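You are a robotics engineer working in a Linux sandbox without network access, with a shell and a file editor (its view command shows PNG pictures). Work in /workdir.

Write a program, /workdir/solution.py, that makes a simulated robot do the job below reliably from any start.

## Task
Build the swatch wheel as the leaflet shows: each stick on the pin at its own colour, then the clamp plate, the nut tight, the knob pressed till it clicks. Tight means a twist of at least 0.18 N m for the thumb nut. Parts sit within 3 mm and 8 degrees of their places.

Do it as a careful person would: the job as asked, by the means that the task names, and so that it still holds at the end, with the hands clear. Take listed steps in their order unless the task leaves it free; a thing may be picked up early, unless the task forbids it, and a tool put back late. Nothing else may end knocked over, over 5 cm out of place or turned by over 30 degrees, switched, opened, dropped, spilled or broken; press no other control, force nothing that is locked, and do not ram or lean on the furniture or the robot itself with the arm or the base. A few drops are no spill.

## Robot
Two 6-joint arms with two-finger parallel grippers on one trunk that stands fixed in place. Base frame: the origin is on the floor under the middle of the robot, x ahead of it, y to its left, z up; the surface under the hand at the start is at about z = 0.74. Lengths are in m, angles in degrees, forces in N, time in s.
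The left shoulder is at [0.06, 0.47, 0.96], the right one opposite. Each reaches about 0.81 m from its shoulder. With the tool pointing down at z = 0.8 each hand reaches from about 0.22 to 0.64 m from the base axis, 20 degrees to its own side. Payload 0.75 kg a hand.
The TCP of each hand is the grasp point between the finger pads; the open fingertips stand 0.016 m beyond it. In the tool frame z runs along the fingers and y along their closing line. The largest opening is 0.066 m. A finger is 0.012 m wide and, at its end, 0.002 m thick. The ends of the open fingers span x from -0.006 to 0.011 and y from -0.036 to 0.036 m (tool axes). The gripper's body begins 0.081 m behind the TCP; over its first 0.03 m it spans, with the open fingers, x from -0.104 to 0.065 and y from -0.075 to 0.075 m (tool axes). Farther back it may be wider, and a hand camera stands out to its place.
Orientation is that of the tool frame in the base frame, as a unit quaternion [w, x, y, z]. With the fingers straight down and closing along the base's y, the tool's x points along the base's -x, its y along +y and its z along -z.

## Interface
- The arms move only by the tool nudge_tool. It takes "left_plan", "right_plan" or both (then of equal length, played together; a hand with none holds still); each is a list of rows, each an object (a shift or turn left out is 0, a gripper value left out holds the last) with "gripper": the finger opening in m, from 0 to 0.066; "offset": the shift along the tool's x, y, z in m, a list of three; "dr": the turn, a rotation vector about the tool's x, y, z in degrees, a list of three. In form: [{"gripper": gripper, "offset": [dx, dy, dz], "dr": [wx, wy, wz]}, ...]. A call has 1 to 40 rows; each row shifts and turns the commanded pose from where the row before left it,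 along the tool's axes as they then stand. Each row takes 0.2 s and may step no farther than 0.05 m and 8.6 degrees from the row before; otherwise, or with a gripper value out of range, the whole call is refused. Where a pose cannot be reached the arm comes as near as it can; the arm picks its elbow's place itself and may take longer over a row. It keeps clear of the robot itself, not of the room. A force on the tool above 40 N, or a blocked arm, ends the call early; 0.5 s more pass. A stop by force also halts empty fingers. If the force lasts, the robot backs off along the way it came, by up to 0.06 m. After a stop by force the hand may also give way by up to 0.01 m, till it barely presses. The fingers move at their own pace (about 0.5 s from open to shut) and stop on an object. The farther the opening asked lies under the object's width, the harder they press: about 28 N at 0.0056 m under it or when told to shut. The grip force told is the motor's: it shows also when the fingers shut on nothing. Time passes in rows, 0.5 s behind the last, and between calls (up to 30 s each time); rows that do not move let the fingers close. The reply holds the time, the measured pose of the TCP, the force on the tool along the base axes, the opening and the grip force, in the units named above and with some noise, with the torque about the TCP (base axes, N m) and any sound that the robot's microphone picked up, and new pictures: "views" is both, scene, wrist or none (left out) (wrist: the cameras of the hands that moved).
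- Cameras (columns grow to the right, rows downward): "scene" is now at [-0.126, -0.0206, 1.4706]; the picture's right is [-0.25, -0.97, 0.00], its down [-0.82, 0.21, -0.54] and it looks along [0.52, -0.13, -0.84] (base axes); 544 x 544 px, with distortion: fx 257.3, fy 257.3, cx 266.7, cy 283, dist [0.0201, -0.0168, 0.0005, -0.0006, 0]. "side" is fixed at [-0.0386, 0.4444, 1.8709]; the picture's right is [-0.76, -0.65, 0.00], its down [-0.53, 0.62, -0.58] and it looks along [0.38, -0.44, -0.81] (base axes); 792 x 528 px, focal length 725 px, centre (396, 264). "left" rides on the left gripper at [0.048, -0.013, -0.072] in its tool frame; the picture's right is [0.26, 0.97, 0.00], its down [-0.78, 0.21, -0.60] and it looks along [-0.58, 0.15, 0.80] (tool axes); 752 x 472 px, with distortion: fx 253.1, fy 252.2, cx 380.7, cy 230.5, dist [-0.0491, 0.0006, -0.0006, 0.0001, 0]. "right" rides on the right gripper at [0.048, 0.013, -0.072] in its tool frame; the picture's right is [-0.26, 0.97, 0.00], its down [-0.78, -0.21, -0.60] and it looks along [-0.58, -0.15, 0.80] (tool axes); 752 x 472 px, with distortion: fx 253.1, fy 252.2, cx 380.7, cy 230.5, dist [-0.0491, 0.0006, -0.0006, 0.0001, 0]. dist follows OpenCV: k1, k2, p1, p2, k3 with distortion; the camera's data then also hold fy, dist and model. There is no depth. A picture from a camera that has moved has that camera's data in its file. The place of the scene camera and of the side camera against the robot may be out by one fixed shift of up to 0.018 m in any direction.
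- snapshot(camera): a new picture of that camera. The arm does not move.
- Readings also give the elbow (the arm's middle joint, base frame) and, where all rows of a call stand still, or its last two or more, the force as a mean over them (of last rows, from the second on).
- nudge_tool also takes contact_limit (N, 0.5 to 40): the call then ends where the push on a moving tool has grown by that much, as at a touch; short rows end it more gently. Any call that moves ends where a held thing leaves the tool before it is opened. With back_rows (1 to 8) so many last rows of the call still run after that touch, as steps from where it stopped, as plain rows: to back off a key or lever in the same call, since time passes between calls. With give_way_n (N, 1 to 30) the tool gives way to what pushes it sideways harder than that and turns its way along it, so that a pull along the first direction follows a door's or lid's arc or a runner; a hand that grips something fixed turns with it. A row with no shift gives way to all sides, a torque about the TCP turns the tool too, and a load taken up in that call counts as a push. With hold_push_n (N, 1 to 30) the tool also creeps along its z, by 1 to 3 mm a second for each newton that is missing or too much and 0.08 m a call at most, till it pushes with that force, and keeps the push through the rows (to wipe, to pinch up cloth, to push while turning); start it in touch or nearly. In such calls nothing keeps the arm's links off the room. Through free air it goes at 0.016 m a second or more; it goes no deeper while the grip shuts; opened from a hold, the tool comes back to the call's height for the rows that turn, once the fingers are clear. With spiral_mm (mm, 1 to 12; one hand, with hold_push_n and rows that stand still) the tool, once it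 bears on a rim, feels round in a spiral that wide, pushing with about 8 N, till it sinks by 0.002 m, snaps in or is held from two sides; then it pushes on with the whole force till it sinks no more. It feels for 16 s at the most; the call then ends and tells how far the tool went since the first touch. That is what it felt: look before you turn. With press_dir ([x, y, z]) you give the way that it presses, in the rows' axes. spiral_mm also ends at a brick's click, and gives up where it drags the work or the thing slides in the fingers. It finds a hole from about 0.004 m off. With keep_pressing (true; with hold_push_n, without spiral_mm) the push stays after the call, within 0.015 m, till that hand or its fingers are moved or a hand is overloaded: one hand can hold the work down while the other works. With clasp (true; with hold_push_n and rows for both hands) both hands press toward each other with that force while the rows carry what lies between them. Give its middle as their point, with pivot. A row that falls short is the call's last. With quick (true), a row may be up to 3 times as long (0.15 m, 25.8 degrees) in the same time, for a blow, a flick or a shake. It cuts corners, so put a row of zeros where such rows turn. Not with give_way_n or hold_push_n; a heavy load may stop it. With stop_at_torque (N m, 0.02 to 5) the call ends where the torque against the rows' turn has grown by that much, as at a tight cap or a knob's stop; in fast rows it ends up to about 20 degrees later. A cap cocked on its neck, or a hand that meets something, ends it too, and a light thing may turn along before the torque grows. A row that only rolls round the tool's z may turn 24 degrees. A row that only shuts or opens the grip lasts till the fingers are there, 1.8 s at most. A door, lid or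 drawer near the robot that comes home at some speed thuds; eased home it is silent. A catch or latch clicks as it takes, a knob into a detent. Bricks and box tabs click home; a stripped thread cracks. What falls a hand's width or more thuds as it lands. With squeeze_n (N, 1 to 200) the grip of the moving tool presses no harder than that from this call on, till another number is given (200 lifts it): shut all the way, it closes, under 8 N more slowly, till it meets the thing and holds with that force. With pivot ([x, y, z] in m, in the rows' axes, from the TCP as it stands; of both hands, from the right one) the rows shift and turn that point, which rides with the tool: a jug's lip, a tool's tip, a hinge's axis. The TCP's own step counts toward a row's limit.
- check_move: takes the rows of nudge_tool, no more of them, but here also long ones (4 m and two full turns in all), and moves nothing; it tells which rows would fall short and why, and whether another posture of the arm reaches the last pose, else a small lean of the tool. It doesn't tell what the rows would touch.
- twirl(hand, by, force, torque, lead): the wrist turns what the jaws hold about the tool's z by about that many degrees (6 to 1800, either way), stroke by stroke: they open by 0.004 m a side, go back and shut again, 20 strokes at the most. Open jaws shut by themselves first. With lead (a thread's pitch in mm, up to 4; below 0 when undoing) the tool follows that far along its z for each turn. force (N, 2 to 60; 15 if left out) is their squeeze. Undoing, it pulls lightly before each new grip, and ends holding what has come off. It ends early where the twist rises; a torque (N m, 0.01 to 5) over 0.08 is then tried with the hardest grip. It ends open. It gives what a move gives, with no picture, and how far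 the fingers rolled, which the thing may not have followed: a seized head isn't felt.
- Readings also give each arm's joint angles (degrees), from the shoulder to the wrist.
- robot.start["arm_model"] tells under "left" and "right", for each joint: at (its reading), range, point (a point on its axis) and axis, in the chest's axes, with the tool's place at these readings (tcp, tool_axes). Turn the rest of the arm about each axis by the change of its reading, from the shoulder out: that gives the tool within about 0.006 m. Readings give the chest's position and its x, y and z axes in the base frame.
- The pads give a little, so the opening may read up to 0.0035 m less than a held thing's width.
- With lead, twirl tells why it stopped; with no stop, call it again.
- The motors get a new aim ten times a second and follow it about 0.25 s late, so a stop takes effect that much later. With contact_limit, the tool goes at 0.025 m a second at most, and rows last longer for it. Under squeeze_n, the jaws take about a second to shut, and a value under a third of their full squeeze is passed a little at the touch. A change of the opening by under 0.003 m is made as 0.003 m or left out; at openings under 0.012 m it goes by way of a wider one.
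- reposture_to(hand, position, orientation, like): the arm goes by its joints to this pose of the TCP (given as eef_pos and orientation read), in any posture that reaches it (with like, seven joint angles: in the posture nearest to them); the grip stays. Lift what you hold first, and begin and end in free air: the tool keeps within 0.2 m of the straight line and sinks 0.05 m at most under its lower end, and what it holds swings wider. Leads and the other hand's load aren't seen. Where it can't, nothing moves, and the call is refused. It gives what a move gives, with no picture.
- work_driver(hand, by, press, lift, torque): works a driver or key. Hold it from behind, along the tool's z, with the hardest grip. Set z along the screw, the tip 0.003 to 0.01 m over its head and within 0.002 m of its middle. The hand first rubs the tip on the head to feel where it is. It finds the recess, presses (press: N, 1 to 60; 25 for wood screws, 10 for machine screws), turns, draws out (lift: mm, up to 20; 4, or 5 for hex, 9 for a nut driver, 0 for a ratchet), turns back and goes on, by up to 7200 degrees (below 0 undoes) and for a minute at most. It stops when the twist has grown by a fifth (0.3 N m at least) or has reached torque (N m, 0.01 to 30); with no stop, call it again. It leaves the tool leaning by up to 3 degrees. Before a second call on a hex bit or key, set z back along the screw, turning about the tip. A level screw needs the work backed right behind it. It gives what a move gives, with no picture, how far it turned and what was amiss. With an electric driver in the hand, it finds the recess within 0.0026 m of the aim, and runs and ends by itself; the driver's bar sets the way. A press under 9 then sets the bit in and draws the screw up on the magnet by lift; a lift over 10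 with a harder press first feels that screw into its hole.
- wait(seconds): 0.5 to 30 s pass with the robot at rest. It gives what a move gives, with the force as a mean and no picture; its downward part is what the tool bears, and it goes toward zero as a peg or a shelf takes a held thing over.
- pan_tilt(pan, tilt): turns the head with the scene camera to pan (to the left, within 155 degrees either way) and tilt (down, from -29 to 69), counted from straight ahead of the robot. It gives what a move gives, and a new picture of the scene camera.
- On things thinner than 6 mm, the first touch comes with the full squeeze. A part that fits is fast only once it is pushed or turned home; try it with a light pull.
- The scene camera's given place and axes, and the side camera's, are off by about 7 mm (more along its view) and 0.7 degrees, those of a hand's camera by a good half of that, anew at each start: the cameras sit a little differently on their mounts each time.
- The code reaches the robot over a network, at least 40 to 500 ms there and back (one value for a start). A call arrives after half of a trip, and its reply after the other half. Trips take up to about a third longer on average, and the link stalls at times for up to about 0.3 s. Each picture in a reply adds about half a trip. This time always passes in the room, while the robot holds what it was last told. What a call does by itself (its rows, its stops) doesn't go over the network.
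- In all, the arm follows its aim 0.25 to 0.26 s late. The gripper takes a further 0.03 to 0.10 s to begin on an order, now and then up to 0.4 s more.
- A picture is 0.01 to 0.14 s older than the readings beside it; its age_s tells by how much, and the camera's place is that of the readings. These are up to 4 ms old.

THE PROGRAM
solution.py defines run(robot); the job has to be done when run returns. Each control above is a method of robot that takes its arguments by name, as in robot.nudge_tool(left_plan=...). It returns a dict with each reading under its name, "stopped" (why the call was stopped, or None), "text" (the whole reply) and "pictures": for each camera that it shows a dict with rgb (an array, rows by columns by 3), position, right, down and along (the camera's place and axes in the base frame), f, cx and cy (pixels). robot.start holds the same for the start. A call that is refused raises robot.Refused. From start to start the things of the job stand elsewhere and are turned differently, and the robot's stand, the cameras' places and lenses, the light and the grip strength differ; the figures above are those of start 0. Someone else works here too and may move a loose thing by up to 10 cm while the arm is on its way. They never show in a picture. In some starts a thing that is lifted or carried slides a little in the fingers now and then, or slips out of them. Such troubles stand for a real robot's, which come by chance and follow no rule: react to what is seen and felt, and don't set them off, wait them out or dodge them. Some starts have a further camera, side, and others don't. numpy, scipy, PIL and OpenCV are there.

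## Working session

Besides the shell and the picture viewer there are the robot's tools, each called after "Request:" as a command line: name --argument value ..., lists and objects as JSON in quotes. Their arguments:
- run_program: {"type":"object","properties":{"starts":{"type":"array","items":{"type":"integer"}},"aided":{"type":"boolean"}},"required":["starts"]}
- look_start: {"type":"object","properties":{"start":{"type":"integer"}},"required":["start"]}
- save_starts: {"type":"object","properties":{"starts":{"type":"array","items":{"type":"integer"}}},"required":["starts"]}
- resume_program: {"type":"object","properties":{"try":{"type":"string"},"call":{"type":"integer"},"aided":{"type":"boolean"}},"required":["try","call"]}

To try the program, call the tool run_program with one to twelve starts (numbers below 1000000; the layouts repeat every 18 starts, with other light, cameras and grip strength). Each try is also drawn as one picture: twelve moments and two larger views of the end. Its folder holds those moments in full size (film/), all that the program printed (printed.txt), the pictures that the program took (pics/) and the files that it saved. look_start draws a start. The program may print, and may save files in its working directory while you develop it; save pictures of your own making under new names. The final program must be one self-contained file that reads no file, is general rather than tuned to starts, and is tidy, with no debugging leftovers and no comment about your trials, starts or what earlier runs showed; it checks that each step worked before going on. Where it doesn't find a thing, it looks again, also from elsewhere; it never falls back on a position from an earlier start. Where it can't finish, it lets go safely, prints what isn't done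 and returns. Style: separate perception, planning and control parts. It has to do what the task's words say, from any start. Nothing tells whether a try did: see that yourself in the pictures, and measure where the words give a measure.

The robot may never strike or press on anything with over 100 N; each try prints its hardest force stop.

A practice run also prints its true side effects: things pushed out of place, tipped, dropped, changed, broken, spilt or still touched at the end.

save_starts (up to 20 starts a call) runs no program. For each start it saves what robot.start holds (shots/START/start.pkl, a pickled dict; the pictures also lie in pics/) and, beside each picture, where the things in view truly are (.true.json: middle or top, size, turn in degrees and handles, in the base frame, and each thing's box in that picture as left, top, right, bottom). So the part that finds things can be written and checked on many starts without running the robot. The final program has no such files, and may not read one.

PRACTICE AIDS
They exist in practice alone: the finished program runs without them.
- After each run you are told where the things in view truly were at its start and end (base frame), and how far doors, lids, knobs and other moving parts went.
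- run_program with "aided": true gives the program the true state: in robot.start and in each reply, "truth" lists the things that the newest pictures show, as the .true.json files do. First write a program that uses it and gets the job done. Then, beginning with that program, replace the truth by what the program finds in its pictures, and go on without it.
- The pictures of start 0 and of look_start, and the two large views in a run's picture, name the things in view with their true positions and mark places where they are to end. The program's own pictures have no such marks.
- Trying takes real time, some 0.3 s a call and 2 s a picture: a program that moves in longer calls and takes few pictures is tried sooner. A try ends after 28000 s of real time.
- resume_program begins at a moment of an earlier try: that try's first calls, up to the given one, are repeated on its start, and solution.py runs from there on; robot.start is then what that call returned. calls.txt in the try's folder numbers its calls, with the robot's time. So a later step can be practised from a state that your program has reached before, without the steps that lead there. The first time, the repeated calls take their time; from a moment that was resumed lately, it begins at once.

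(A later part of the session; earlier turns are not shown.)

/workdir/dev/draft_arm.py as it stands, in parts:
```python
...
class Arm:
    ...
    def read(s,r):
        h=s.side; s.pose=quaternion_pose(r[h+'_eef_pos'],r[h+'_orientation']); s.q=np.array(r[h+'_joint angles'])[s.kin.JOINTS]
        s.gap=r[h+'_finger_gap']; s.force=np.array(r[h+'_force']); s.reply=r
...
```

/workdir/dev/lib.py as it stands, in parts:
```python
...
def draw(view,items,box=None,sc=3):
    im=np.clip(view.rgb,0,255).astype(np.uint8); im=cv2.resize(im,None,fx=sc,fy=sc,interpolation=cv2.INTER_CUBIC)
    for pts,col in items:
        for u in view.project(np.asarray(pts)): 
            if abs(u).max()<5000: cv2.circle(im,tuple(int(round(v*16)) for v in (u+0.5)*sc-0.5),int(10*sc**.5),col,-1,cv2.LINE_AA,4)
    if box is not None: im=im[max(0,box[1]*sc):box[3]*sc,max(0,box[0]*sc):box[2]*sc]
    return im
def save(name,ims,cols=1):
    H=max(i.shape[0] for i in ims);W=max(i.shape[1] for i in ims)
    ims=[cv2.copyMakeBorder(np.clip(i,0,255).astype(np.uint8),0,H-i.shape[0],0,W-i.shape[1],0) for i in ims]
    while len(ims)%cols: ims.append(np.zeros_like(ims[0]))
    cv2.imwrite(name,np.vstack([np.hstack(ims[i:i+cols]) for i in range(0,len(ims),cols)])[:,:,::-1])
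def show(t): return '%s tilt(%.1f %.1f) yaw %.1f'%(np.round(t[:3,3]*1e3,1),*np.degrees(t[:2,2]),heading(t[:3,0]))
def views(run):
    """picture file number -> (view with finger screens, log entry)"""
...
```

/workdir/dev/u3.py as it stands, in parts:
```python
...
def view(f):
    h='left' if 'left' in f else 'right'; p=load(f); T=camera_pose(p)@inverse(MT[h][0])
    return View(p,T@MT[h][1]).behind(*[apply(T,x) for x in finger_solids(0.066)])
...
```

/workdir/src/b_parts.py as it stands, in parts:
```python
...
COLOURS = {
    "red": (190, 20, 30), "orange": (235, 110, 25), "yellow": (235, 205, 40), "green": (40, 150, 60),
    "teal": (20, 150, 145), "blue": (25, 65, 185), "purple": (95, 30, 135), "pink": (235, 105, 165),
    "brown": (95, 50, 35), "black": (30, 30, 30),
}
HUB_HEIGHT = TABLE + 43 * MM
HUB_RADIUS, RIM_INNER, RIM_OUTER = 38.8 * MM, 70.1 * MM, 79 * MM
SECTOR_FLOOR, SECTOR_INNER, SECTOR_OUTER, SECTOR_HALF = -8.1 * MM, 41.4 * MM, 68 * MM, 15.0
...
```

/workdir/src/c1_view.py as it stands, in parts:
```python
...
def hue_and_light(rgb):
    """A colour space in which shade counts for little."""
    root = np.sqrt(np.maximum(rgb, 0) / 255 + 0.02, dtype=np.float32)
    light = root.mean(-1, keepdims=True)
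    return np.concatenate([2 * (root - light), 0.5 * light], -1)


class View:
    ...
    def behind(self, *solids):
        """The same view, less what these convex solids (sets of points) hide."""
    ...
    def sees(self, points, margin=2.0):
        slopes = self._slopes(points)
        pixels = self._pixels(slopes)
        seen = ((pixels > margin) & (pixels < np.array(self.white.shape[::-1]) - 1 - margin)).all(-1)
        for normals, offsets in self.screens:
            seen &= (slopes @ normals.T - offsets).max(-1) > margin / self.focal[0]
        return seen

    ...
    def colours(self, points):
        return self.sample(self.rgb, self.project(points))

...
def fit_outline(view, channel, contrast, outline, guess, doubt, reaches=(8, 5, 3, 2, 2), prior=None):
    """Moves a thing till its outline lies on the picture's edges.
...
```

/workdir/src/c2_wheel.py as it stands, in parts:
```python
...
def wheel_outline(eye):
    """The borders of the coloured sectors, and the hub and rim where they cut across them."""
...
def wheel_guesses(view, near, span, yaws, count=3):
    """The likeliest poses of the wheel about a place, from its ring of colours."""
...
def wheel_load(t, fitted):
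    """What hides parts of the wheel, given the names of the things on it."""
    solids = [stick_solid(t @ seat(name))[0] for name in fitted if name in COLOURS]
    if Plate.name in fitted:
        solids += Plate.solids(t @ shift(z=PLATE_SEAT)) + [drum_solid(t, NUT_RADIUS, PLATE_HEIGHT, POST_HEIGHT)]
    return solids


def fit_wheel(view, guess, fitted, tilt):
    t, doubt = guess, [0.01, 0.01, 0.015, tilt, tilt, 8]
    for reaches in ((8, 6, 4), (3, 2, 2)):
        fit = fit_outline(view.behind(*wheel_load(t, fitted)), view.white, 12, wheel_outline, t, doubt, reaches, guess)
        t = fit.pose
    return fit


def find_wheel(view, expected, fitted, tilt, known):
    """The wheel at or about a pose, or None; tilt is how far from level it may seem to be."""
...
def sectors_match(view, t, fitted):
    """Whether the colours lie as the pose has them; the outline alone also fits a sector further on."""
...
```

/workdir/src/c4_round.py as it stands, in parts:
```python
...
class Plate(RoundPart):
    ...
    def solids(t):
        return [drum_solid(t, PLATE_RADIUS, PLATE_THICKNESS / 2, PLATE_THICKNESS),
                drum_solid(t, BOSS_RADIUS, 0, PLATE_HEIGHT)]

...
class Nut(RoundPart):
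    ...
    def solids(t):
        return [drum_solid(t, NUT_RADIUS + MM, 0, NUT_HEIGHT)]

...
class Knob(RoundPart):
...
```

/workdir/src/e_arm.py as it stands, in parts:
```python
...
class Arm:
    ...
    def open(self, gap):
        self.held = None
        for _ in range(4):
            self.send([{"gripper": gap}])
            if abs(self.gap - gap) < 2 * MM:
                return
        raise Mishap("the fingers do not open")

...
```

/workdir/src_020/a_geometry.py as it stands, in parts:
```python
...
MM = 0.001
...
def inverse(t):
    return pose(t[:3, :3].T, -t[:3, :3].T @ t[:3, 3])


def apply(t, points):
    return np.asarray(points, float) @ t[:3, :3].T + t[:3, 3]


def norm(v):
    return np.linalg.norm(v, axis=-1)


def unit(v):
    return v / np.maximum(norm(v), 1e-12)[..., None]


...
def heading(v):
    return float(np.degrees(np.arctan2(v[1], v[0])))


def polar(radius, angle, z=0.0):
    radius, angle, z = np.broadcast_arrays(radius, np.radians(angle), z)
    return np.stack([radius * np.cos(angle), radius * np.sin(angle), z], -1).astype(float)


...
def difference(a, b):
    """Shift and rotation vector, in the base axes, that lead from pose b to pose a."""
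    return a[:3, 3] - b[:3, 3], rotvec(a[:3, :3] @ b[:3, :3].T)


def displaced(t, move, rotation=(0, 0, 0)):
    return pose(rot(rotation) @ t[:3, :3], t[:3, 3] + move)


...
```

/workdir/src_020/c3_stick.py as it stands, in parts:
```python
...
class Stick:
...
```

```bash
cd /workdir; sed -n 60,110p src/c2_wheel.py; cat src/c1_view.py; cat dev/lib.py; cat dev/x19.py
```

```text
    solids = [stick_solid(t @ seat(name))[0] for name in fitted if name in COLOURS]
    if Plate.name in fitted:
        solids += Plate.solids(t @ shift(z=PLATE_SEAT)) + [drum_solid(t, NUT_RADIUS, PLATE_HEIGHT, POST_HEIGHT)]
    return solids


def fit_wheel(view, guess, fitted, tilt):
    t, doubt = guess, [0.01, 0.01, 0.015, tilt, tilt, 8]
    for reaches in ((8, 6, 4), (3, 2, 2)):
        fit = fit_outline(view.behind(*wheel_load(t, fitted)), view.white, 12, wheel_outline, t, doubt, reaches, guess)
        t = fit.pose
    return fit


def find_wheel(view, expected, fitted, tilt, known):
    """The wheel at or about a pose, or None; tilt is how far from level it may seem to be."""
    def guess_groups():
        if known:
            yield [expected]
        for span, swing in ((0.02, 12), (0.13, 180))[not known:]:
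            yaws = heading(expected[:3, 0]) + np.arange(-swing, swing + 1, 4)
            for lift in (0, -8 * MM, 8 * MM):
                yield wheel_guesses(view, np.r_[expected[:2, 3], HUB_HEIGHT + lift], span, yaws)

    best, most = None, 0.55
    for index, guesses in enumerate(guess_groups()):
        for guess in guesses:
            fit = fit_wheel(view, guess, fitted, tilt)
            merit = fit.support - 15 * max(abs(fit.pose[2, 3] - HUB_HEIGHT) - 5 * MM, 0)
            if merit > most and tilt_of(fit.pose) < 12 and fit.count >= 40 and sectors_match(view, fit.pose, fitted):
                best, most = fit, merit + 0.02
            if most > 0.85:
                return best
        if index and most > 0.74:
            break
    return best


def sectors_match(view, t, fitted):
    """Whether the colours lie as the pose has them; the outline alone also fits a sector further on."""
    clear, palette = view.behind(*wheel_load(t, fitted)), hue_and_light(np.array(list(COLOURS.values())))
    patch = polar(np.linspace(50, 64, 5)[:, None] * MM, np.linspace(-12, 12, 9), SECTOR_FLOOR).reshape(-1, 3)
    misses = np.zeros(10)
    for index in range(10):
        points = apply(t @ turn(z=-36 * index), patch)
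        seen = clear.sees(points)
        if seen.sum() >= 5:
            misses += np.roll(norm(palette - np.median(hue_and_light(view.colours(points))[seen], 0)), -index)
    return misses.argmin() == 0


# ======================================================================================
# Perception: pictures, and the fitting of known outlines to them
# ======================================================================================

def camera_pose(picture):
    axes = np.array([picture["right"], picture["down"], picture["along"]]).T
    return pose(Rotation.from_matrix(axes).as_matrix(), picture["position"])


def hue_and_light(rgb):
    """A colour space in which shade counts for little."""
    root = np.sqrt(np.maximum(rgb, 0) / 255 + 0.02, dtype=np.float32)
    light = root.mean(-1, keepdims=True)
    return np.concatenate([2 * (root - light), 0.5 * light], -1)


class View:
    """A picture, the place it was taken from, and the outlines of what is known to block the sight."""

    def __init__(self, picture, place, gain=1.0):
        self.rgb = (picture["rgb"] * gain).astype(np.float32)
        self.white, self.hues = self.rgb.min(2), hue_and_light(self.rgb)
        self.place, self.eye = place, place[:3, 3]
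        self.focal = np.array([picture["f"], picture.get("fy", picture["f"])])
        self.centre = np.array([picture["cx"], picture["cy"]])
        self.distortion = picture.get("dist", (0, 0, 0, 0, 0))
        self.screens = []

    def _slopes(self, points):
        local = (points - self.eye) @ self.place[:3, :3]
        return np.clip(local[..., :2] / np.maximum(local[..., 2:], 1e-3), -30, 30)

    def _pixels(self, slopes):
        x, y = slopes[..., 0], slopes[..., 1]
        k1, k2, p1, p2, k3 = self.distortion
        r = np.minimum(x * x + y * y, 6.0)
        scale = 1 + r * (k1 + r * (k2 + r * k3))
        bent = [x * scale + 2 * p1 * x * y + p2 * (r + 2 * x * x), y * scale + 2 * p2 * x * y + p1 * (r + 2 * y * y)]
        return np.stack(bent, -1) * self.focal + self.centre

    def project(self, points):
        return self._pixels(self._slopes(points))

    def placed(self, place):
        view = copy.copy(self)
        view.place, view.eye = place, place[:3, 3]
        return view

    def behind(self, *solids):
        """The same view, less what these convex solids (sets of points) hide."""
        view = copy.copy(self)
        view.screens = list(self.screens)
        for solid in solids:
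            corners = cv2.convexHull(self._slopes(solid).astype(np.float32))[:, 0].astype(float)
            normals = unit(np.roll(corners, -1, 0) - corners) @ [[0, -1], [1, 0]]
            view.screens.append((normals, (normals * corners).sum(1)))
        return view

    def sees(self, points, margin=2.0):
        slopes = self._slopes(points)
        pixels = self._pixels(slopes)
        seen = ((pixels > margin) & (pixels < np.array(self.white.shape[::-1]) - 1 - margin)).all(-1)
        for normals, offsets in self.screens:
            seen &= (slopes @ normals.T - offsets).max(-1) > margin / self.focal[0]
        return seen

    @staticmethod
    def sample(image, pixels):
        grid = pixels.reshape(-1, pixels.shape[-2], 2).astype(np.float32)
        values = cv2.remap(image, grid[..., 0], grid[..., 1], cv2.INTER_LINEAR, borderMode=cv2.BORDER_REPLICATE)
        return values.reshape(pixels.shape[:-1] + image.shape[2:])

    def colours(self, points):
        return self.sample(self.rgb, self.project(points))

    def plan(self, centre, span, step):
        """The level plane through a point as seen from above: its points, their colours, and which are seen."""
        offsets = np.arange(-span, span + step / 2, step)
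        points = centre + np.stack(np.broadcast_arrays(offsets[:, None], offsets, 0.0), -1)
        return points, self.colours(points), self.sees(points)

    def find_edges(self, channel, edges, reach, contrast):
        """Looks across each edge for the channel's steepest rise, or steepest change if it has several layers."""
        points, tangents, rises = edges
        pixels = self.project(points)
        along = unit(self.project(points + 1e-4 * tangents) - pixels)
        across = along @ [[0, 1], [-1, 0]]
        across *= np.where((across * (self.project(points + 1e-4 * rises) - pixels)).sum(1) < 0, -1, 1)[:, None]
        steps = np.arange(-reach - 1, reach + 1.01, 0.25)
        lines = pixels[:, None] + steps[:, None] * across[:, None]
        profiles = np.mean([self.sample(channel, lines + k * along[:, None]) for k in (-1, 0, 1)], 0)
        slopes, steps = profiles[:, 8:] - profiles[:, :-8], steps[4:-4]
        slopes = cv2.blur(norm(slopes) if slopes.ndim == 3 else slopes, (3, 1))
        peaks = (slopes[:, 1:-1] >= slopes[:, :-2]) & (slopes[:, 1:-1] > slopes[:, 2:])
        best = 1 + (slopes[:, 1:-1] * peaks * np.exp(-0.5 * (steps[1:-1] / reach) ** 2)).argmax(1)
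        rows = np.arange(len(points))
        before, top, after = (slopes[rows, best + k] for k in (-1, 0, 1))
        offsets = steps[best] + 0.25 * np.clip(0.5 * (before - after) / (before - 2 * top + after - 1e-9), -1, 1)
        return pixels + offsets[:, None] * across, across, peaks[rows, best - 1] & (top > contrast)


def level_edges(points, rises):
    """Edges that run level: their points, their directions, and the directions in which the channel rises."""
    rises = np.broadcast_to(rises, points.shape)
    return np.stack([points, np.cross(rises, UP), rises])


def straight_edge(start, end, rise, count):
    points = np.linspace(start, end, count)
    return np.stack(np.broadcast_arrays(points, unit(points[-1] - points[0]), np.array(rise, float)))


def round_edge(radius, z, outward, angles=np.arange(0, 360, 10)):
    return level_edges(polar(radius, angles, z), polar(outward, angles))


def joined(edges):
    return np.concatenate(edges, axis=1)


def silhouette(solids, eye, spacing):
    """The outer edges of convex solids that overlap, seen from a point; the channel rises inward."""
    frame, cones, edges = righting(eye), [], []
    for solid in solids:
        local = (solid - eye) @ frame.T
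        corners = solid[cv2.convexHull((local[:, :2] / -local[:, 2:]).astype(np.float32), returnPoints=False)[:, 0]]
        following = np.roll(corners, -1, 0)
        inward = np.cross(following - eye, corners - eye)
        counts = (norm(inward) / norm(eye) / spacing).astype(int)
        cones.append(unit(inward))
        edges += [straight_edge(a, b, rise, count + 2)[:, 1:-1]
                  for a, b, rise, count in zip(corners, following, cones[-1], counts)]
    edges = joined(edges)
    covers = sum(((edges[0] - eye) @ cone.T).min(1) > -0.4 * MM for cone in cones)
    return edges[:, covers == 1]


class Fit(NamedTuple):
    pose: np.ndarray
    support: float          # the share of the visible outline that was found
    count: int              # how many points of it were found
    doubt: np.ndarray       # standard deviations of the shift and the turn


def fit_outline(view, channel, contrast, outline, guess, doubt, reaches=(8, 5, 3, 2, 2), prior=None):
    """Moves a thing till its outline lies on the picture's edges.

    outline gives the edges seen from a point in the thing's frame; doubt is how far the
    thing may be from the prior pose, as shifts and turns about its own axes.
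    """
    prior, t = guess if prior is None else prior, guess
    nudges = [pose(rot(np.degrees(d[3:])), d[:3]) for d in 1e-5 * np.eye(6)]
    scale = np.r_[doubt[:3], np.radians(doubt[3:])]
    for reach in reaches:
        edges = outline(apply(inverse(t), view.eye))
        edges = edges[:, view.sees(apply(t, edges[0]), reach + 1)]
        if edges.shape[1] < 6:
            return Fit(t, 0.0, 0, np.array(doubt))
        placed = apply(t, edges[0]), edges[1] @ t[:3, :3].T, edges[2] @ t[:3, :3].T
        pixels, across, found = view.find_edges(channel, placed, reach, contrast)

        def misses(at):
            return ((view.project(apply(at, edges[0])) - pixels) * across).sum(1)

        for _ in range(4):
            miss = misses(t)
            jacobian = np.stack([(misses(t @ nudge) - miss) / 1e-5 for nudge in nudges], 1) * scale
            weights = found / (1 + (4 * miss / reach) ** 2) ** 1.5 / (0.35 * reach) ** 2
            away = inverse(prior) @ t
            away = np.r_[away[:3, 3], np.radians(rotvec(away))] / scale
            normal = jacobian.T @ (jacobian * weights[:, None]) + np.eye(6)
            step = -np.linalg.solve(normal, jacobian.T @ (weights * miss) + away) * scale
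            t = t @ pose(rot(np.degrees(step[3:])), step[:3])
    close = found & (np.abs(misses(t)) < 0.9)
    return Fit(t, float(close.mean()), int(close.sum()), np.sqrt(np.diag(np.linalg.inv(normal))) * doubt)


def peaks_of(score, count, radius):
    """Row and column of the highest separate peaks."""
    size = 2 * radius + 1
    rows, columns = np.nonzero((score == cv2.dilate(score, np.ones((size, size)))) & (score > 0))
    order = np.argsort(-score[rows, columns])[:count]
    return list(zip(rows[order], columns[order]))


# ---- The hand's own fingers ----------------------------------------------------------

def finger_solids(gap):
    """The fingers and their bulky roots as convex solids in the tool frame."""
    near = TIP_NEAR + TIP_THICKNESS
    blade = np.array([TIP_NEAR, near, TIP_FAR, near + 2 * EDGE_NEAR, TIP_FAR + 2.4 * EDGE_FAR,
                      TIP_NEAR + 2.1 * EDGE_NEAR * [1, 0.23, 1]])
    root = np.array([(x, y, z) for x in (-60, 19) for y in (16, 70) for z in (-30, -58)]) * MM
    return [(solid + [0, gap / 2, 0]) * [1, side, 1] for side in (-1, 1) for solid in (blade, root)]


def finger_outline(gap):
    near, edges = TIP_NEAR + TIP_THICKNESS, []
    for start, end, outward, count in ((TIP_NEAR, TIP_FAR, (0, -0.3, 1), 6),
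                                       (TIP_FAR, TIP_FAR + EDGE_FAR, (-1, -0.3, 0.5), 12),
                                       (near, near + EDGE_NEAR, (1, 0.3, 0.5), 12)):
        edge = straight_edge(start + 0.1 * (end - start), start + 0.85 * (end - start), outward, count)
        edge[0, :, 1] += gap / 2
        edges += [edge, edge * [1, -1, 1]]
    return joined(edges)


def true_mount(picture, mount, gap):
    """Where the camera really sits in the tool frame, from the look of the fingers; None if they are unclear."""
    view = View(picture, mount)
    light, edges = view.rgb.max(2), finger_outline(gap)
    grid = np.arange(-12, 12.1, 1.5) * MM
    shifts = np.stack(np.meshgrid(grid, grid, grid), -1).reshape(-1, 1, 3)
    inside, outside = (view.sample(np.log(light + 30), view.project(edges[0] + side * MM * edges[2] + shifts))
                       for side in (-1, 1))
    guess = shift(*shifts[np.minimum(outside - inside, 0.6).mean(1).argmax(), 0])
    fit = fit_outline(view, light, 12, lambda eye: edges, guess, [0.01] * 3 + [0.7] * 3, (5, 4, 3, 2, 2))
    return inverse(fit.pose) @ mount if fit.support > 0.75 else None


def white_balance(picture, place):
    """Gains that make the bare table a standard grey."""
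    view = View(picture, place)
    _, colours, seen = view.plan(np.array([0.36, place[1, 3] / 2, TABLE]), 0.12, 0.004)
    colours = colours[seen]
    light = colours.mean(1)
    return np.array([128, 132, 134]) / np.median(colours[light > 0.6 * np.percentile(light, 80)], 0)
import glob,json,pickle,time,sys,os
for _f in sorted(glob.glob('/workdir/src/[a-d]*.py')): exec(compile(open(_f).read(),_f,'exec'))
np.set_printoptions(precision=4, suppress=True, linewidth=170)
def load(path):
    d=json.load(open(path[:-4]+'.json')); d['rgb']=cv2.imread(path)[:,:,::-1].copy(); return d
def shot(i): return pickle.load(open(f'/workdir/shots/{i}/start.pkl','rb'))
def tool_of(r,h): return quaternion_pose(r[h+'_eef_pos'],r[h+'_orientation'])
def draw(view,items,box=None,sc=3):
    im=np.clip(view.rgb,0,255).astype(np.uint8); im=cv2.resize(im,None,fx=sc,fy=sc,interpolation=cv2.INTER_CUBIC)
    for pts,col in items:
        for u in view.project(np.asarray(pts)): 
            if abs(u).max()<5000: cv2.circle(im,tuple(int(round(v*16)) for v in (u+0.5)*sc-0.5),int(10*sc**.5),col,-1,cv2.LINE_AA,4)
    if box is not None: im=im[max(0,box[1]*sc):box[3]*sc,max(0,box[0]*sc):box[2]*sc]
    return im
def save(name,ims,cols=1):
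    H=max(i.shape[0] for i in ims);W=max(i.shape[1] for i in ims)
    ims=[cv2.copyMakeBorder(np.clip(i,0,255).astype(np.uint8),0,H-i.shape[0],0,W-i.shape[1],0) for i in ims]
    while len(ims)%cols: ims.append(np.zeros_like(ims[0]))
    cv2.imwrite(name,np.vstack([np.hstack(ims[i:i+cols]) for i in range(0,len(ims),cols)])[:,:,::-1])
def show(t): return '%s tilt(%.1f %.1f) yaw %.1f'%(np.round(t[:3,3]*1e3,1),*np.degrees(t[:2,2]),heading(t[:3,0]))
def views(run):
    """picture file number -> (view with finger screens, log entry)"""
    L=[e for e in pickle.load(open(run+'/log.pkl','rb')) if e['name']=='snapshot']
    F=[f for f in sorted(glob.glob(run+'/pics/*.png'),key=lambda f:int(os.path.basename(f).split('_')[0])) if not os.path.basename(f).startswith('000')]
    class D(dict):
        def __missing__(s,k):
            f,e=s.src[k]; v=View(load(f),e['pose']@e['mount'],e['gain']).behind(*(apply(e['pose'],x) for x in finger_solids(e['gap']))); v.e=e; s[k]=v; return v
    F=F[-len(L):]
    d=D(); d.src={int(os.path.basename(f).split('_')[0]):(f,e) for f,e in zip(F,L)}; return d
exec(open('/workdir/dev/lib.py').read())
P={p.name:p for p in [Stick(c) for c in COLOURS]+[Plate(),Nut(),Knob()]}
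def fw(view,guess,fitted,tilt,con):
    t, doubt = guess, [0.01, 0.01, 0.015, tilt, tilt, 8]
    for reaches in ((8, 6, 4), (3, 2, 2)):
        fit = fit_outline(view.behind(*wheel_load(t, fitted)), view.white, con, wheel_outline, t, doubt, reaches, guess); t = fit.pose
    return fit
for run in sys.argv[1:]:
    V=views('runs/'+run); L=pickle.load(open('runs/'+run+'/log.pkl','rb')); R=[]
    for k,(f,e) in V.src.items():
        w=e['wheel']
        if norm((e['pose']-w)[:2,3])>0.12 or not any('wheel base' in t['name'] for t in e['r']['truth']) or (k%3 and len(V.src)>100): continue
        v=V[k]
        if e['held']: v=v.behind(*P[e['held']].solids(e['pose']@e['hold']))
        fs=[fw(v,w,e['fitted'],2,c) for c in(25,14,8)]; del V[k]
        R.append([f.support for f in fs]+[norm((f.pose-fs[0].pose)[:3,3])*1e3 for f in fs[1:]])
    R=np.array(R); print(run,len(R),'p10',np.round(np.percentile(R,10,0)[:3],2),'med',np.round(np.median(R,0),2),'max',np.round(R.max(0)[3:],1))
```

```bash
cd /workdir; cat > dev/x20.py <<'E'
exec(open('/workdir/dev/lib.py').read())
V=views('runs/021_start1'); ims=[]
for k,(f,e) in V.src.items():
    if e['n'] in (22,28,34,40,46):
        v=V[k]; w=e['wheel']; print(k,e['n'],show(w),e['skew'],[ (t['centre'],t['yaw']) for t in e['r']['truth'] if 'wheel base' in t['name']])
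        for tilt in (2,5):
            f=fit_wheel(v,w,[],tilt); print('  direct',tilt,show(f.pose),f.support,f.count)
        for lift in (0,-8*MM,8*MM):
            for g in wheel_guesses(v,np.r_[w[:2,3],HUB_HEIGHT+lift],0.13,heading(w[:3,0])+np.arange(-180,181,4)):
                f=fit_wheel(v,g,[],5); print('  ',lift,show(g),'->',show(f.pose),'%.2f'%f.support,f.count,sectors_match(v,f.pose,[]))
        ims.append(draw(v,[(apply(w,wheel_outline(apply(inverse(w),v.eye))[0]),(255,0,255))],sc=1))
save('v/a.png',ims[:4],2)
E
python3 dev/x20.py
```

```text
28 22 [586.9  45.7 787. ] tilt(0.0 -0.0) yaw -177.3 [5.4506 0.7362 0.    ] [([0.616, 0.087, 0.784], 93.0)]
  direct 2 [581.5  50.4 790.5] tilt(-0.2 -0.1) yaw -177.4 0.03314917127071823 6
  direct 5 [583.1  43.9 785. ] tilt(-1.3 1.2) yaw -175.6 0.04371584699453552 8
   0 [714.9  -0.3 783. ] tilt(-0.0 0.0) yaw 78.7 -> [716.4   1.1 783.7] tilt(1.6 -2.4) yaw 80.5 0.13 34 True
   0 [651.9  71.7 783. ] tilt(0.0 -0.0) yaw -69.3 -> [645.3  76.9 788.4] tilt(-2.7 -2.0) yaw -71.0 0.16 28 False
   0 [681.9  53.7 783. ] tilt(0.0 -0.0) yaw -125.3 -> [680.5  54.6 784.7] tilt(0.6 1.6) yaw -127.5 0.10 25 True
   -0.008 [657.9  62.7 775. ] tilt(0.0 -0.0) yaw -61.3 -> [659.4  61.3 773.8] tilt(0.6 0.2) yaw -59.1 0.10 20 False
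   -0.008 [696.9  47.7 775. ] tilt(0.0 -0.0) yaw -125.3 -> [690.3  50.5 779. ] tilt(0.3 -3.7) yaw -124.9 0.10 26 True
   -0.008 [717.9  -0.3 775. ] tilt(-0.0 0.0) yaw 82.7 -> [722.1  -0.6 772.8] tilt(0.1 -0.5) yaw 86.8 0.13 37 True
   0.008 [699.9   8.7 791. ] tilt(-0.0 0.0) yaw 86.7 -> [701.6   9.1 789.4] tilt(-0.1 1.0) yaw 85.4 0.10 30 True
   0.008 [663.9  80.7 791. ] tilt(0.0 -0.0) yaw -89.3 -> [661.8  84.1 792.8] tilt(-2.0 0.1) yaw -91.1 0.16 26 False
   0.008 [642.9  80.7 791. ] tilt(0.0 -0.0) yaw -69.3 -> [638.3  83.3 793.1] tilt(-2.1 -0.9) yaw -69.4 0.22 36 False
36 28 [618.9  90.5 789. ] tilt(0.0 -0.0) yaw -176.9 [5.4234 1.0751 0.    ] [([0.616, 0.087, 0.784], 93.0)]
  direct 2 [622.   83.7 781.6] tilt(1.3 1.2) yaw -177.1 0.0784313725490196 16
  direct 5 [619.7  86.2 783.3] tilt(-1.9 2.7) yaw -176.3 0.09 18
   0 [647.9  77.5 783. ] tilt(0.0 -0.0) yaw -172.9 -> [643.7  81.9 787.9] tilt(0.1 1.1) yaw -175.8 0.13 32 True
   0 [734.9 131.5 783. ] tilt(-0.0 0.0) yaw 11.1 -> [734.3 130.3 784.7] tilt(0.6 -0.1) yaw 10.8 0.10 21 False
   0 [749.9  62.5 783. ] tilt(0.0 -0.0) yaw -24.9 -> [751.9  60.9 782.3] tilt(1.9 0.0) yaw -23.2 0.16 46 True
   -0.008 [659.9  68.5 775. ] tilt(0.0 -0.0) yaw -168.9 -> [654.4  72.5 781.2] tilt(1.7 0.4) yaw -169.1 0.10 29 True
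   -0.008 [740.9 131.5 775. ] tilt(-0.0 0.0) yaw 11.1 -> [740.4 131.3 776.5] tilt(-0.5 -0.5) yaw 11.9 0.07 15 False
   -0.008 [713.9  29.5 775. ] tilt(0.0 -0.0) yaw -112.9 -> [714.2  30.7 774.6] tilt(2.7 -1.6) yaw -116.5 0.13 37 False
   0.008 [641.9  83.5 791. ] tilt(0.0 -0.0) yaw -172.9 -> [640.8  85.5 794.6] tilt(3.0 -0.5) yaw -176.5 0.18 44 True
   0.008 [728.9 134.5 791. ] tilt(-0.0 0.0) yaw 7.1 -> [727.4 135.4 794. ] tilt(-0.8 0.4) yaw 7.2 0.15 29 False
   0.008 [746.9  71.5 791. ] tilt(0.0 -0.0) yaw -20.9 -> [747.   69.9 789.8] tilt(-0.3 -2.2) yaw -19.6 0.14 41 True
44 34 [618.7  91.2 788.3] tilt(0.0 -0.0) yaw -176.9 [5.4105 1.1396 0.    ] [([0.616, 0.087, 0.784], 93.0)]
  direct 2 [621.3  85.1 783.2] tilt(0.8 1.3) yaw -177.3 0.08542713567839195 17
  direct 5 [619.   86.5 783. ] tilt(-2.2 3.5) yaw -175.7 0.09547738693467336 19
   0 [647.7  78.2 783. ] tilt(0.0 -0.0) yaw -172.9 -> [644.9  80.  781.3] tilt(-3.8 3.1) yaw -170.7 0.17 41 True
   0 [734.7 132.2 783. ] tilt(-0.0 0.0) yaw 11.1 -> [733.4 132.4 786.7] tilt(1.5 -0.1) yaw 10.3 0.11 22 False
   0 [749.7  63.2 783. ] tilt(0.0 -0.0) yaw -24.9 -> [746.4  65.  786.8] tilt(3.2 -1.1) yaw -24.6 0.19 52 True
   -0.008 [659.7  69.2 775. ] tilt(0.0 -0.0) yaw -168.9 -> [657.3  69.9 775.4] tilt(-0.7 0.4) yaw -169.5 0.09 25 True
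   -0.008 [740.7 132.2 775. ] tilt(-0.0 0.0) yaw 11.1 -> [734.7 132.9 780.9] tilt(0.5 -1.1) yaw 11.8 0.06 12 False
   -0.008 [710.7  30.2 775. ] tilt(0.0 -0.0) yaw -112.9 -> [706.5  35.1 778.7] tilt(1.9 -3.7) yaw -115.2 0.14 39 False
   0.008 [641.7  84.2 791. ] tilt(0.0 -0.0) yaw -172.9 -> [642.4  85.7 793. ] tilt(3.0 0.4) yaw -172.2 0.16 39 True
   0.008 [728.7 135.2 791. ] tilt(-0.0 0.0) yaw 7.1 -> [726.8 135.9 793.8] tilt(-0.9 0.9) yaw 6.5 0.14 26 False
   0.008 [746.7  72.2 791. ] tilt(0.0 -0.0) yaw -20.9 -> [747.   70.  789.9] tilt(-0.6 -1.5) yaw -21.0 0.14 40 True
52 40 [618.3  91.5 788.2] tilt(0.0 -0.0) yaw -176.9 [5.421  1.2123 0.    ] [([0.616, 0.087, 0.784], 93.0)]
  direct 2 [621.   90.2 788.1] tilt(-0.4 0.3) yaw -178.3 0.06698564593301436 14
  direct 5 [620.4  88.3 784.2] tilt(-2.0 4.1) yaw -177.4 0.09178743961352658 19
   0 [650.3  75.5 783. ] tilt(0.0 -0.0) yaw -168.9 -> [646.6  78.7 787.3] tilt(1.0 -0.7) yaw -168.1 0.11 31 True
   0 [734.3 135.5 783. ] tilt(-0.0 0.0) yaw 11.1 -> [734.2 137.3 784.3] tilt(0.6 0.2) yaw 11.7 0.09 18 False
   0 [692.3  66.5 783. ] tilt(0.0 -0.0) yaw -116.9 -> [693.7  66.9 784.7] tilt(1.1 -2.7) yaw -115.5 0.14 42 True
   -0.008 [662.3  69.5 775. ] tilt(0.0 -0.0) yaw -168.9 -> [663.7  71.  772. ] tilt(0.1 2.9) yaw -169.6 0.09 26 True
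   -0.008 [743.3 129.5 775. ] tilt(-0.0 0.0) yaw 11.1 -> [743.6 128.5 776.8] tilt(0.7 0.8) yaw 12.1 0.11 24 False
   -0.008 [713.3  30.5 775. ] tilt(0.0 -0.0) yaw -112.9 -> [711.8  33.  776.8] tilt(3.1 -2.8) yaw -116.4 0.15 41 False
   0.008 [641.3  84.5 791. ] tilt(0.0 -0.0) yaw -172.9 -> [639.3  85.5 791.9] tilt(0.0 0.2) yaw -171.1 0.17 41 True
   0.008 [731.3 132.5 791. ] tilt(-0.0 0.0) yaw 7.1 -> [727.7 135.4 794.9] tilt(0.9 -0.7) yaw 8.7 0.20 38 False
   0.008 [746.3  72.5 791. ] tilt(0.0 -0.0) yaw -20.9 -> [747.5  70.6 788.8] tilt(0.5 -1.6) yaw -21.0 0.16 45 True
60 46 [618.5  92.1 787.9] tilt(0.0 -0.0) yaw -176.7 [5.4157 1.2017 0.    ] [([0.616, 0.087, 0.784], 93.0)]
  direct 2 [620.2  87.4 785.3] tilt(-0.5 1.2) yaw -177.2 0.06862745098039216 14
  direct 5 [621.   93.9 789.5] tilt(-0.7 2.5) yaw -180.0 0.07 14
   0 [647.5  79.1 783. ] tilt(0.0 -0.0) yaw -172.7 -> [644.   81.1 783.3] tilt(-3.1 2.2) yaw -170.8 0.14 35 True
   0 [734.5 133.1 783. ] tilt(-0.0 0.0) yaw 11.3 -> [733.  133.3 787.4] tilt(2.5 -2.8) yaw 11.8 0.11 22 False
   0 [749.5  64.1 783. ] tilt(0.0 -0.0) yaw -20.7 -> [749.9  62.2 782.1] tilt(-1.1 0.0) yaw -19.4 0.15 43 True
   -0.008 [659.5  70.1 775. ] tilt(0.0 -0.0) yaw -172.7 -> [663.3  63.8 769.7] tilt(-1.3 0.5) yaw -174.0 0.13 37 True
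   -0.008 [740.5 133.1 775. ] tilt(-0.0 0.0) yaw 15.3 -> [737.7 133.1 778.8] tilt(1.5 2.6) yaw 14.9 0.08 16 False
   -0.008 [710.5  31.1 775. ] tilt(0.0 -0.0) yaw -104.7 -> [712.8  27.8 771.8] tilt(0.3 2.3) yaw -107.7 0.12 36 True
   0.008 [641.5  82.1 791. ] tilt(0.0 -0.0) yaw -172.7 -> [641.   83.4 793.6] tilt(2.7 -1.1) yaw -175.1 0.15 39 True
   0.008 [728.5 133.1 791. ] tilt(-0.0 0.0) yaw 7.3 -> [724.6 135.4 795.6] tilt(1.1 0.0) yaw 9.0 0.18 36 False
   0.008 [746.5  73.1 791. ] tilt(0.0 -0.0) yaw -20.7 -> [748.2  69.5 789.5] tilt(-1.5 -0.6) yaw -22.2 0.16 46 True
```

View /workdir/v/a.png

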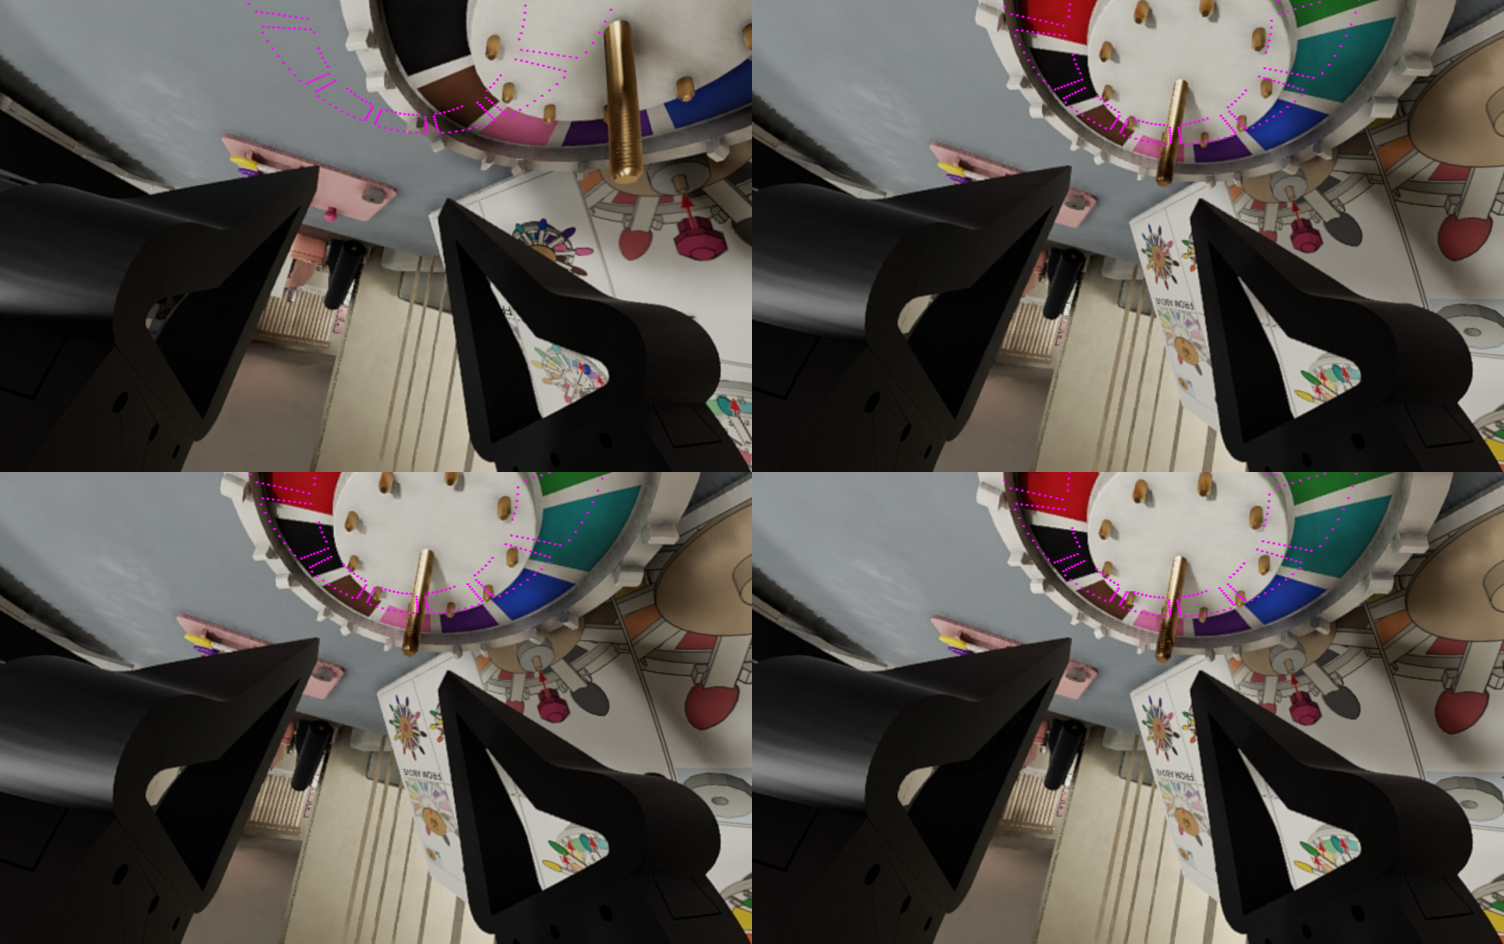

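```bash
cd /workdir; cat > dev/x20.py <<'E'
exec(open('/workdir/dev/lib.py').read())
P={p.name:p for p in [Stick(c) for c in COLOURS]+[Plate(),Nut(),Knob()]}
def wide(view,guess,fitted,tilt):
    r=view.focal[0]/norm(guess[:3,3]-view.eye)
    f=fit_outline(view.behind(*wheel_load(guess,fitted)),view.white,25,wheel_outline,guess,[0.015]*3+[min(tilt,2)]*2+[3],tuple(int(max(r*k*MM,6)) for k in(14,11,8,5)))
    return f.pose
def nearby(view,expected,fitted):
    grid=np.arange(-24,25,4)*MM
    shifts=np.stack(np.meshgrid(grid,grid,grid),-1).reshape(-1,1,3)
    patch=polar(np.array([48,55,62])[:,None,None]*MM,np.array([-11,0,11])[:,None]-36*np.arange(10),SECTOR_FLOOR).reshape(-1,3)
    palette=np.tile(hue_and_light(np.array(list(COLOURS.values()))),(9,1))
    points=apply(expected,patch)+shifts
    agree=np.maximum(0.2-norm(hue_and_light(view.colours(points))-palette),-0.1)*view.sees(points)
    s=agree.sum(1); w=np.exp((s-s.max())/(0.03*abs(s.max())+1e-9))
    return displaced(expected,(w@shifts[:,0])/w.sum())
V=views('runs/021_start1'); ims=[]
for k,(f,e) in V.src.items():
    if e['n'] in (28,34,40,46):
        v=V[k]; w=e['wheel']
        for m in (wide,nearby):
            t0=time.time(); g=m(v,w,[],5) if m is wide else m(v,w,[]); t1=time.time()
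            f=fit_wheel(v,g,[],5); print(m.__name__,'%.2fs'%(t1-t0),show(g),'->',show(f.pose),'%.2f'%f.support,f.count)
rng=np.random.default_rng(0)
R={'old':[],'wide':[],'nearby':[]}
for run in sys.argv[1:]:
    V=views('runs/'+run)
    for k,(f,e) in V.src.items():
        w=e['wheel']
        if norm((e['pose']-w)[:2,3])>0.12 or rng.random()>0.15: continue
        v=V[k]
        if e['held']: v=v.behind(*P[e['held']].solids(e['pose']@e['hold']))
        ref=fit_wheel(v,w,e['fitted'],2); del V[k]
        if ref.support<0.75 or ref.count<40: continue
        g=displaced(ref.pose,unit(rng.normal(size=3))*rng.uniform(8,20)*MM,rng.normal(size=3)*2)
        for name in R:
            if name=='old': f=find_wheel(v,g,e['fitted'],4,True)
            else: f=fit_wheel(v,wide(v,g,e['fitted'],4) if name=='wide' else nearby(v,g,e['fitted']),e['fitted'],4)
            R[name].append(f is not None and f.support>0.6 and norm((f.pose-ref.pose)[:3,3])<2*MM)
for n in R: print(n,len(R[n]),np.mean(R[n]))
print('either',np.mean(np.array(R['old'])|np.array(R['wide'])),np.mean(np.array(R['old'])|np.array(R['nearby'])))
E
time python3 dev/x20.py 021_start1 021_start4 021_start13 021_start9
```

```text
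wide 0.05s [627.3  94.3 798.6] tilt(-2.3 0.6) yaw -176.0 -> [627.1  94.3 798.6] tilt(-2.5 0.5) yaw -175.9 0.95 202
nearby 0.17s [626.9  94.5 801. ] tilt(0.0 0.0) yaw -176.9 -> [627.1  94.3 798.6] tilt(-2.5 0.5) yaw -175.9 0.95 202
wide 0.07s [627.1  94.5 798.6] tilt(-2.3 0.5) yaw -175.9 -> [627.   94.4 798.6] tilt(-2.5 0.5) yaw -175.8 0.94 200
nearby 0.16s [626.7  97.6 802.8] tilt(0.0 0.0) yaw -176.9 -> [627.   94.4 798.6] tilt(-2.5 0.5) yaw -175.8 0.94 200
wide 0.06s [627.3  94.8 798.6] tilt(-2.2 0.5) yaw -175.8 -> [627.2  94.7 798.5] tilt(-2.4 0.5) yaw -175.7 0.94 206
nearby 0.19s [626.3  95.7 800.4] tilt(0.0 0.0) yaw -176.9 -> [627.2  94.7 798.5] tilt(-2.4 0.4) yaw -175.7 0.94 206
wide 0.07s [627.   94.6 798.7] tilt(-2.2 0.4) yaw -175.9 -> [626.9  94.6 798.6] tilt(-2.4 0.4) yaw -175.9 0.94 205
nearby 0.23s [626.5  96.1 799.9] tilt(0.0 0.0) yaw -176.7 -> [626.9  94.6 798.6] tilt(-2.4 0.4) yaw -175.9 0.94 205
old 35 0.8857142857142857
wide 35 0.45714285714285713
nearby 35 0.42857142857142855
either 0.9142857142857143 0.9142857142857143
real	0m35.686s
user	0m35.201s
sys	0m0.498s
```

```bash
cd /workdir; cat > dev/x20.py <<'E'
exec(open('/workdir/dev/lib.py').read())
P={p.name:p for p in [Stick(c) for c in COLOURS]+[Plate(),Nut(),Knob()]}
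def wide(view,guess,fitted,tilt):
    r=view.focal[0]/norm(guess[:3,3]-view.eye)
    f=fit_outline(view.behind(*wheel_load(guess,fitted)),view.white,25,wheel_outline,guess,[0.015]*3+[min(tilt,2)]*2+[3],tuple(int(max(r*k*MM,6)) for k in(14,11,8,5)))
    return f.pose
def nearby(view,expected,fitted):
    grid=np.arange(-24,25,4)*MM
    shifts=np.stack(np.meshgrid(grid,grid,grid),-1).reshape(-1,1,3)
    patch=polar(np.array([46,52,58,64])[:,None,None]*MM,np.array([-12,-8,0,8,12])[:,None]-36*np.arange(10),SECTOR_FLOOR).reshape(-1,3)
    palette=np.tile(hue_and_light(np.array(list(COLOURS.values()))),(20,1))
    bare=copy.copy(view); bare.screens=[]
    points=apply(expected,patch)
    free=bare.behind(*wheel_load(expected,fitted)).sees(points)|~bare.sees(points)
    points=points[free]+shifts
    agree=np.maximum(0.2-norm(hue_and_light(view.colours(points))-palette[free]),-0.1)*view.sees(points)
    s=agree.sum(1); w=np.exp((s-s.max())/(0.03*abs(s.max())+1e-9))
    return displaced(expected,(w@shifts[:,0])/w.sum())
rng=np.random.default_rng(0)
R={'old':[],'wide':[],'nearby':[]}
for run in sys.argv[1:]:
    V=views('runs/'+run)
    for k,(f,e) in V.src.items():
        w=e['wheel']
        if norm((e['pose']-w)[:2,3])>0.12 or rng.random()>0.15: continue
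        v=V[k]
        if e['held']: v=v.behind(*P[e['held']].solids(e['pose']@e['hold']))
        ref=fit_wheel(v,w,e['fitted'],2); del V[k]
        if ref.support<0.75 or ref.count<40: continue
        g=displaced(ref.pose,unit(rng.normal(size=3))*rng.uniform(8,20)*MM,rng.normal(size=3)*2)
        out=[]
        for name in R:
            if name=='old': f=find_wheel(v,g,e['fitted'],4,True); h=g
            else: h=wide(v,g,e['fitted'],4) if name=='wide' else nearby(v,g,e['fitted']); f=fit_wheel(v,h,e['fitted'],4)
            R[name].append(f is not None and f.support>0.6 and norm((f.pose-ref.pose)[:3,3])<2*MM)
            out.append('%s %s %s'%(name,np.round((h-ref.pose)[:3,3]*1e3).astype(int),f and '%.1f s%.2f'%(norm((f.pose-ref.pose)[:3,3])*1e3,f.support)))
        print(len(e['fitted']),e['held'],ref.count,np.round(difference(g,ref.pose)[1]),*out)
for n in R: print(n,len(R[n]),np.mean(R[n]))
print('either',np.mean(np.array(R['old'])|np.array(R['wide'])),np.mean(np.array(R['old'])|np.array(R['nearby'])))
E
time python3 dev/x20.py 021_start1 021_start4 021_start13 021_start9 | cut -c1-150
```

```text
0 None 311 [ 1.  2. -0.] old [-12  -7  -5] 0.0 s0.97 wide [0 0 0] 0.0 s0.97 nearby [0 1 3] 0.0 s0.97
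0 red 164 [-1. -2. -1.] old [-7  4 10] 0.0 s0.98 wide [-1  0  7] 6.7 s0.79 nearby [ 1  0 -2] 0.0 s0.98
1 orange 159 [-0.  2.  3.] old [11  4  7] 0.0 s0.97 wide [0 0 0] 0.1 s0.97 nearby [-1  0 -7] 0.0 s0.97
3 green 100 [ 1. -3.  1.] old [ 13   4 -12] 0.0 s0.88 wide [ 0  0 -4] 0.0 s0.87 nearby [  0 -16  -1] 17.6 s0.08
4 teal 127 [ 1. -1.  3.] old [-3 -8 12] 0.0 s0.94 wide [0 0 0] 0.0 s0.94 nearby [ 1 -4 -4] 0.0 s0.94
5 blue 114 [ 4. -3. -1.] old [ 1 11 16] 0.2 s0.84 wide [-1  1  4] 6.5 s0.87 nearby [ 1 -1  0] 0.2 s0.84
7 pink 114 [ 3. -1. -1.] old [ 5 -3  6] 0.0 s0.98 wide [ 0 -1  4] 0.0 s0.98 nearby [ 1 -3  0] 0.0 s0.98
8 None 135 [-3.  1.  2.] old [12  2 -7] 0.0 s0.99 wide [ 8 -1  6] 10.7 s0.11 nearby [ 0  0 -9] 0.1 s0.99
9 black 129 [ 0. -0.  0.] old [  4 -16   3] 0.0 s0.93 wide [  0 -17  -1] 17.4 s0.10 nearby [0 0 3] 0.0 s0.93
10 None 107 [ 0. -3. -0.] old [ 8 10  7] 0.0 s0.86 wide [10 14  7] 17.8 s0.10 nearby [31 34 18] 49.1 s0.10
10 None 222 [-2.  1.  1.] old [  3   7 -16] 0.0 s0.92 wide [ 0  0 -1] 0.0 s0.93 nearby [-1 -1  4] 0.0 s0.93
11 thumb nut 128 [-1. -4. -0.] old [11 10 10] 3.4 s0.67 wide [13 16 11] 24.0 s0.11 nearby [35 34 34] 60.8 s0.11
12 None 182 [-0. -3.  1.] old [ -6   2 -18] 0.0 s0.90 wide [0 0 0] 0.0 s0.90 nearby [18 22 -9] 29.4 s0.11
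2 yellow 134 [-1.  1. -1.] old [ -2 -11   6] 0.0 s0.94 wide [0 0 0] 0.0 s0.94 nearby [2 1 2] 0.0 s0.94
3 None 139 [ 3. -3. -1.] old [-13  11  -1] 0.0 s1.00 wide [ 1  6 13] 0.0 s1.00 nearby [ 2 -1  6] 0.0 s1.00
4 teal 109 [3. 0. 5.] old [ -6   2 -16] 0.0 s0.91 wide [ 0  0 -1] 0.0 s0.91 nearby [ 8  5 -4] 11.3 s0.09
6 None 142 [-4. -1.  1.] old [-3 -4 15] 0.0 s0.95 wide [-1  2 11] 11.1 s0.82 nearby [ 1  0 -5] 0.0 s0.95
7 pink 119 [-3. -2. -4.] old [ -5 -10   8] 0.0 s0.98 wide [-2  2 11] 10.7 s0.76 nearby [-13  -2  28] 36.9 s0.09
9 black 124 [-1. -2.  0.] old [19  2 -4] 0.0 s0.92 wide [ 20   3 -16] 23.0 s0.11 nearby [-1 -2 -3] 0.0 s0.92
9 black 85 [ 0. -2.  5.] old [-7  6  7] 0.0 s0.82 wide [-7  6  7] 11.4 s0.11 nearby [-16 -17  20] 31.0 s0.09
10 None 236 [-0. -3. -2.] old [-7  0 17] 0.0 s0.97 wide [-2  2 13] 13.9 s0.85 nearby [-2  0  3] 0.0 s0.97
12 gem knob 150 [-3.  1.  2.] old [-11  -7   8] 0.0 s0.96 wide [-11  -8   3] 13.9 s0.08 nearby [-34 -29  14] 46.0 s0.06
2 None 137 [-2.  2.  0.] old [ 11  -7 -13] 0.0 s0.99 wide [0 0 0] 0.0 s0.99 nearby [-1  1  3] 0.0 s0.99
2 yellow 146 [-1. -2.  1.] old [ -4 -13   9] 0.0 s0.95 wide [0 0 0] 0.0 s0.95 nearby [ 0 -1  1] 0.0 s0.95
3 None 140 [-3.  1. -0.] old [-11   2  -9] 0.0 s0.99 wide [ 0  0 -1] 0.0 s0.99 nearby [ 1  2 -1] 0.0 s0.99
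4 teal 133 [ 1. -0. -3.] old [-17 -10   2] 0.1 s0.90 wide [-17  -8 -10] 22.7 s0.12 nearby [3 1 6] 2.5 s0.91
4 teal 105 [ 4. -1. -2.] old [ 3 11  4] 0.0 s0.87 wide [ 0 -1  1] 0.0 s0.86 nearby [26 34 22] 47.5 s0.08
5 blue 105 [ 4.  2. -1.] old [ 3 13 15] 0.0 s0.87 wide [ 1 -4 11] 14.1 s0.26 nearby [27 37 38] 59.0 s0.07
6 purple 113 [ 3. -2. -1.] old [ 7  3 -3] 0.0 s0.89 wide [-2 -2 10] 10.5 s0.65 nearby [  3  19 -27] 14.1 s0.22
9 black 83 [1. 0. 3.] old [ 16 -10  -4] 0.0 s0.81 wide [14 -5 -9] 19.4 s0.08 nearby [ 12 -33   5] 35.7 s0.04
13 None 183 [-1. -2. -0.] old [13 10 -3] 8.6 s0.77 wide [0 0 0] 0.0 s0.92 nearby [ 1  2 -6] 0.0 s0.92
3 green 85 [-2.  2. -0.] old [14 -2 -6] 0.2 s0.77 wide [-1  1  6] 5.6 s0.62 nearby [  9 -21   7] 19.8 s0.03
4 teal 112 [-2. -0. -1.] old [-10  11  10] 0.0 s0.94 wide [0 1 0] 0.0 s0.94 nearby [ 2 -1 -6] 0.0 s0.94
10 None 114 [-1.  2. -4.] old [ 0 -8  1] 10.9 s0.79 wide [ 0 -8  1] 6.5 s0.20 nearby [ 4  0 -2] 0.1 s0.93
11 thumb nut 117 [-2.  4.  4.] old [  4 -14  -4] 4.4 s0.77 wide [  5 -12   3] 16.2 s0.10 nearby [ 0  6 -8] 2.9 s0.89
old 35 0.8857142857142857
wide 35 0.45714285714285713
nearby 35 0.5714285714285714
either 0.9142857142857143 0.9428571428571428
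real	0m39.952s
user	0m39.013s
sys	0m1.168s
```

```bash
cd /workdir; cat > dev/x21.py <<'E'
exec(open('/workdir/dev/lib.py').read())
V=views('runs/021_start10'); ims=[]
for k,(f,e) in V.src.items():
    if e['n'] in (63,46):
        v=V[k]; w=fit_wheel(v,e['wheel'],[],3).pose
        pts=[(apply(w,polar(np.array([RIM_INNER,RIM_OUTER])[:,None],18+36*np.arange(10)+d,0).reshape(-1,3)),(255,0,255)) for d in(-4,0,4)]
        ims.append(draw(v,pts,sc=2,box=(100,0,650,330)))
save('v/a.png',ims,1)
E
python3 dev/x21.py
```

```text
(no output)
```

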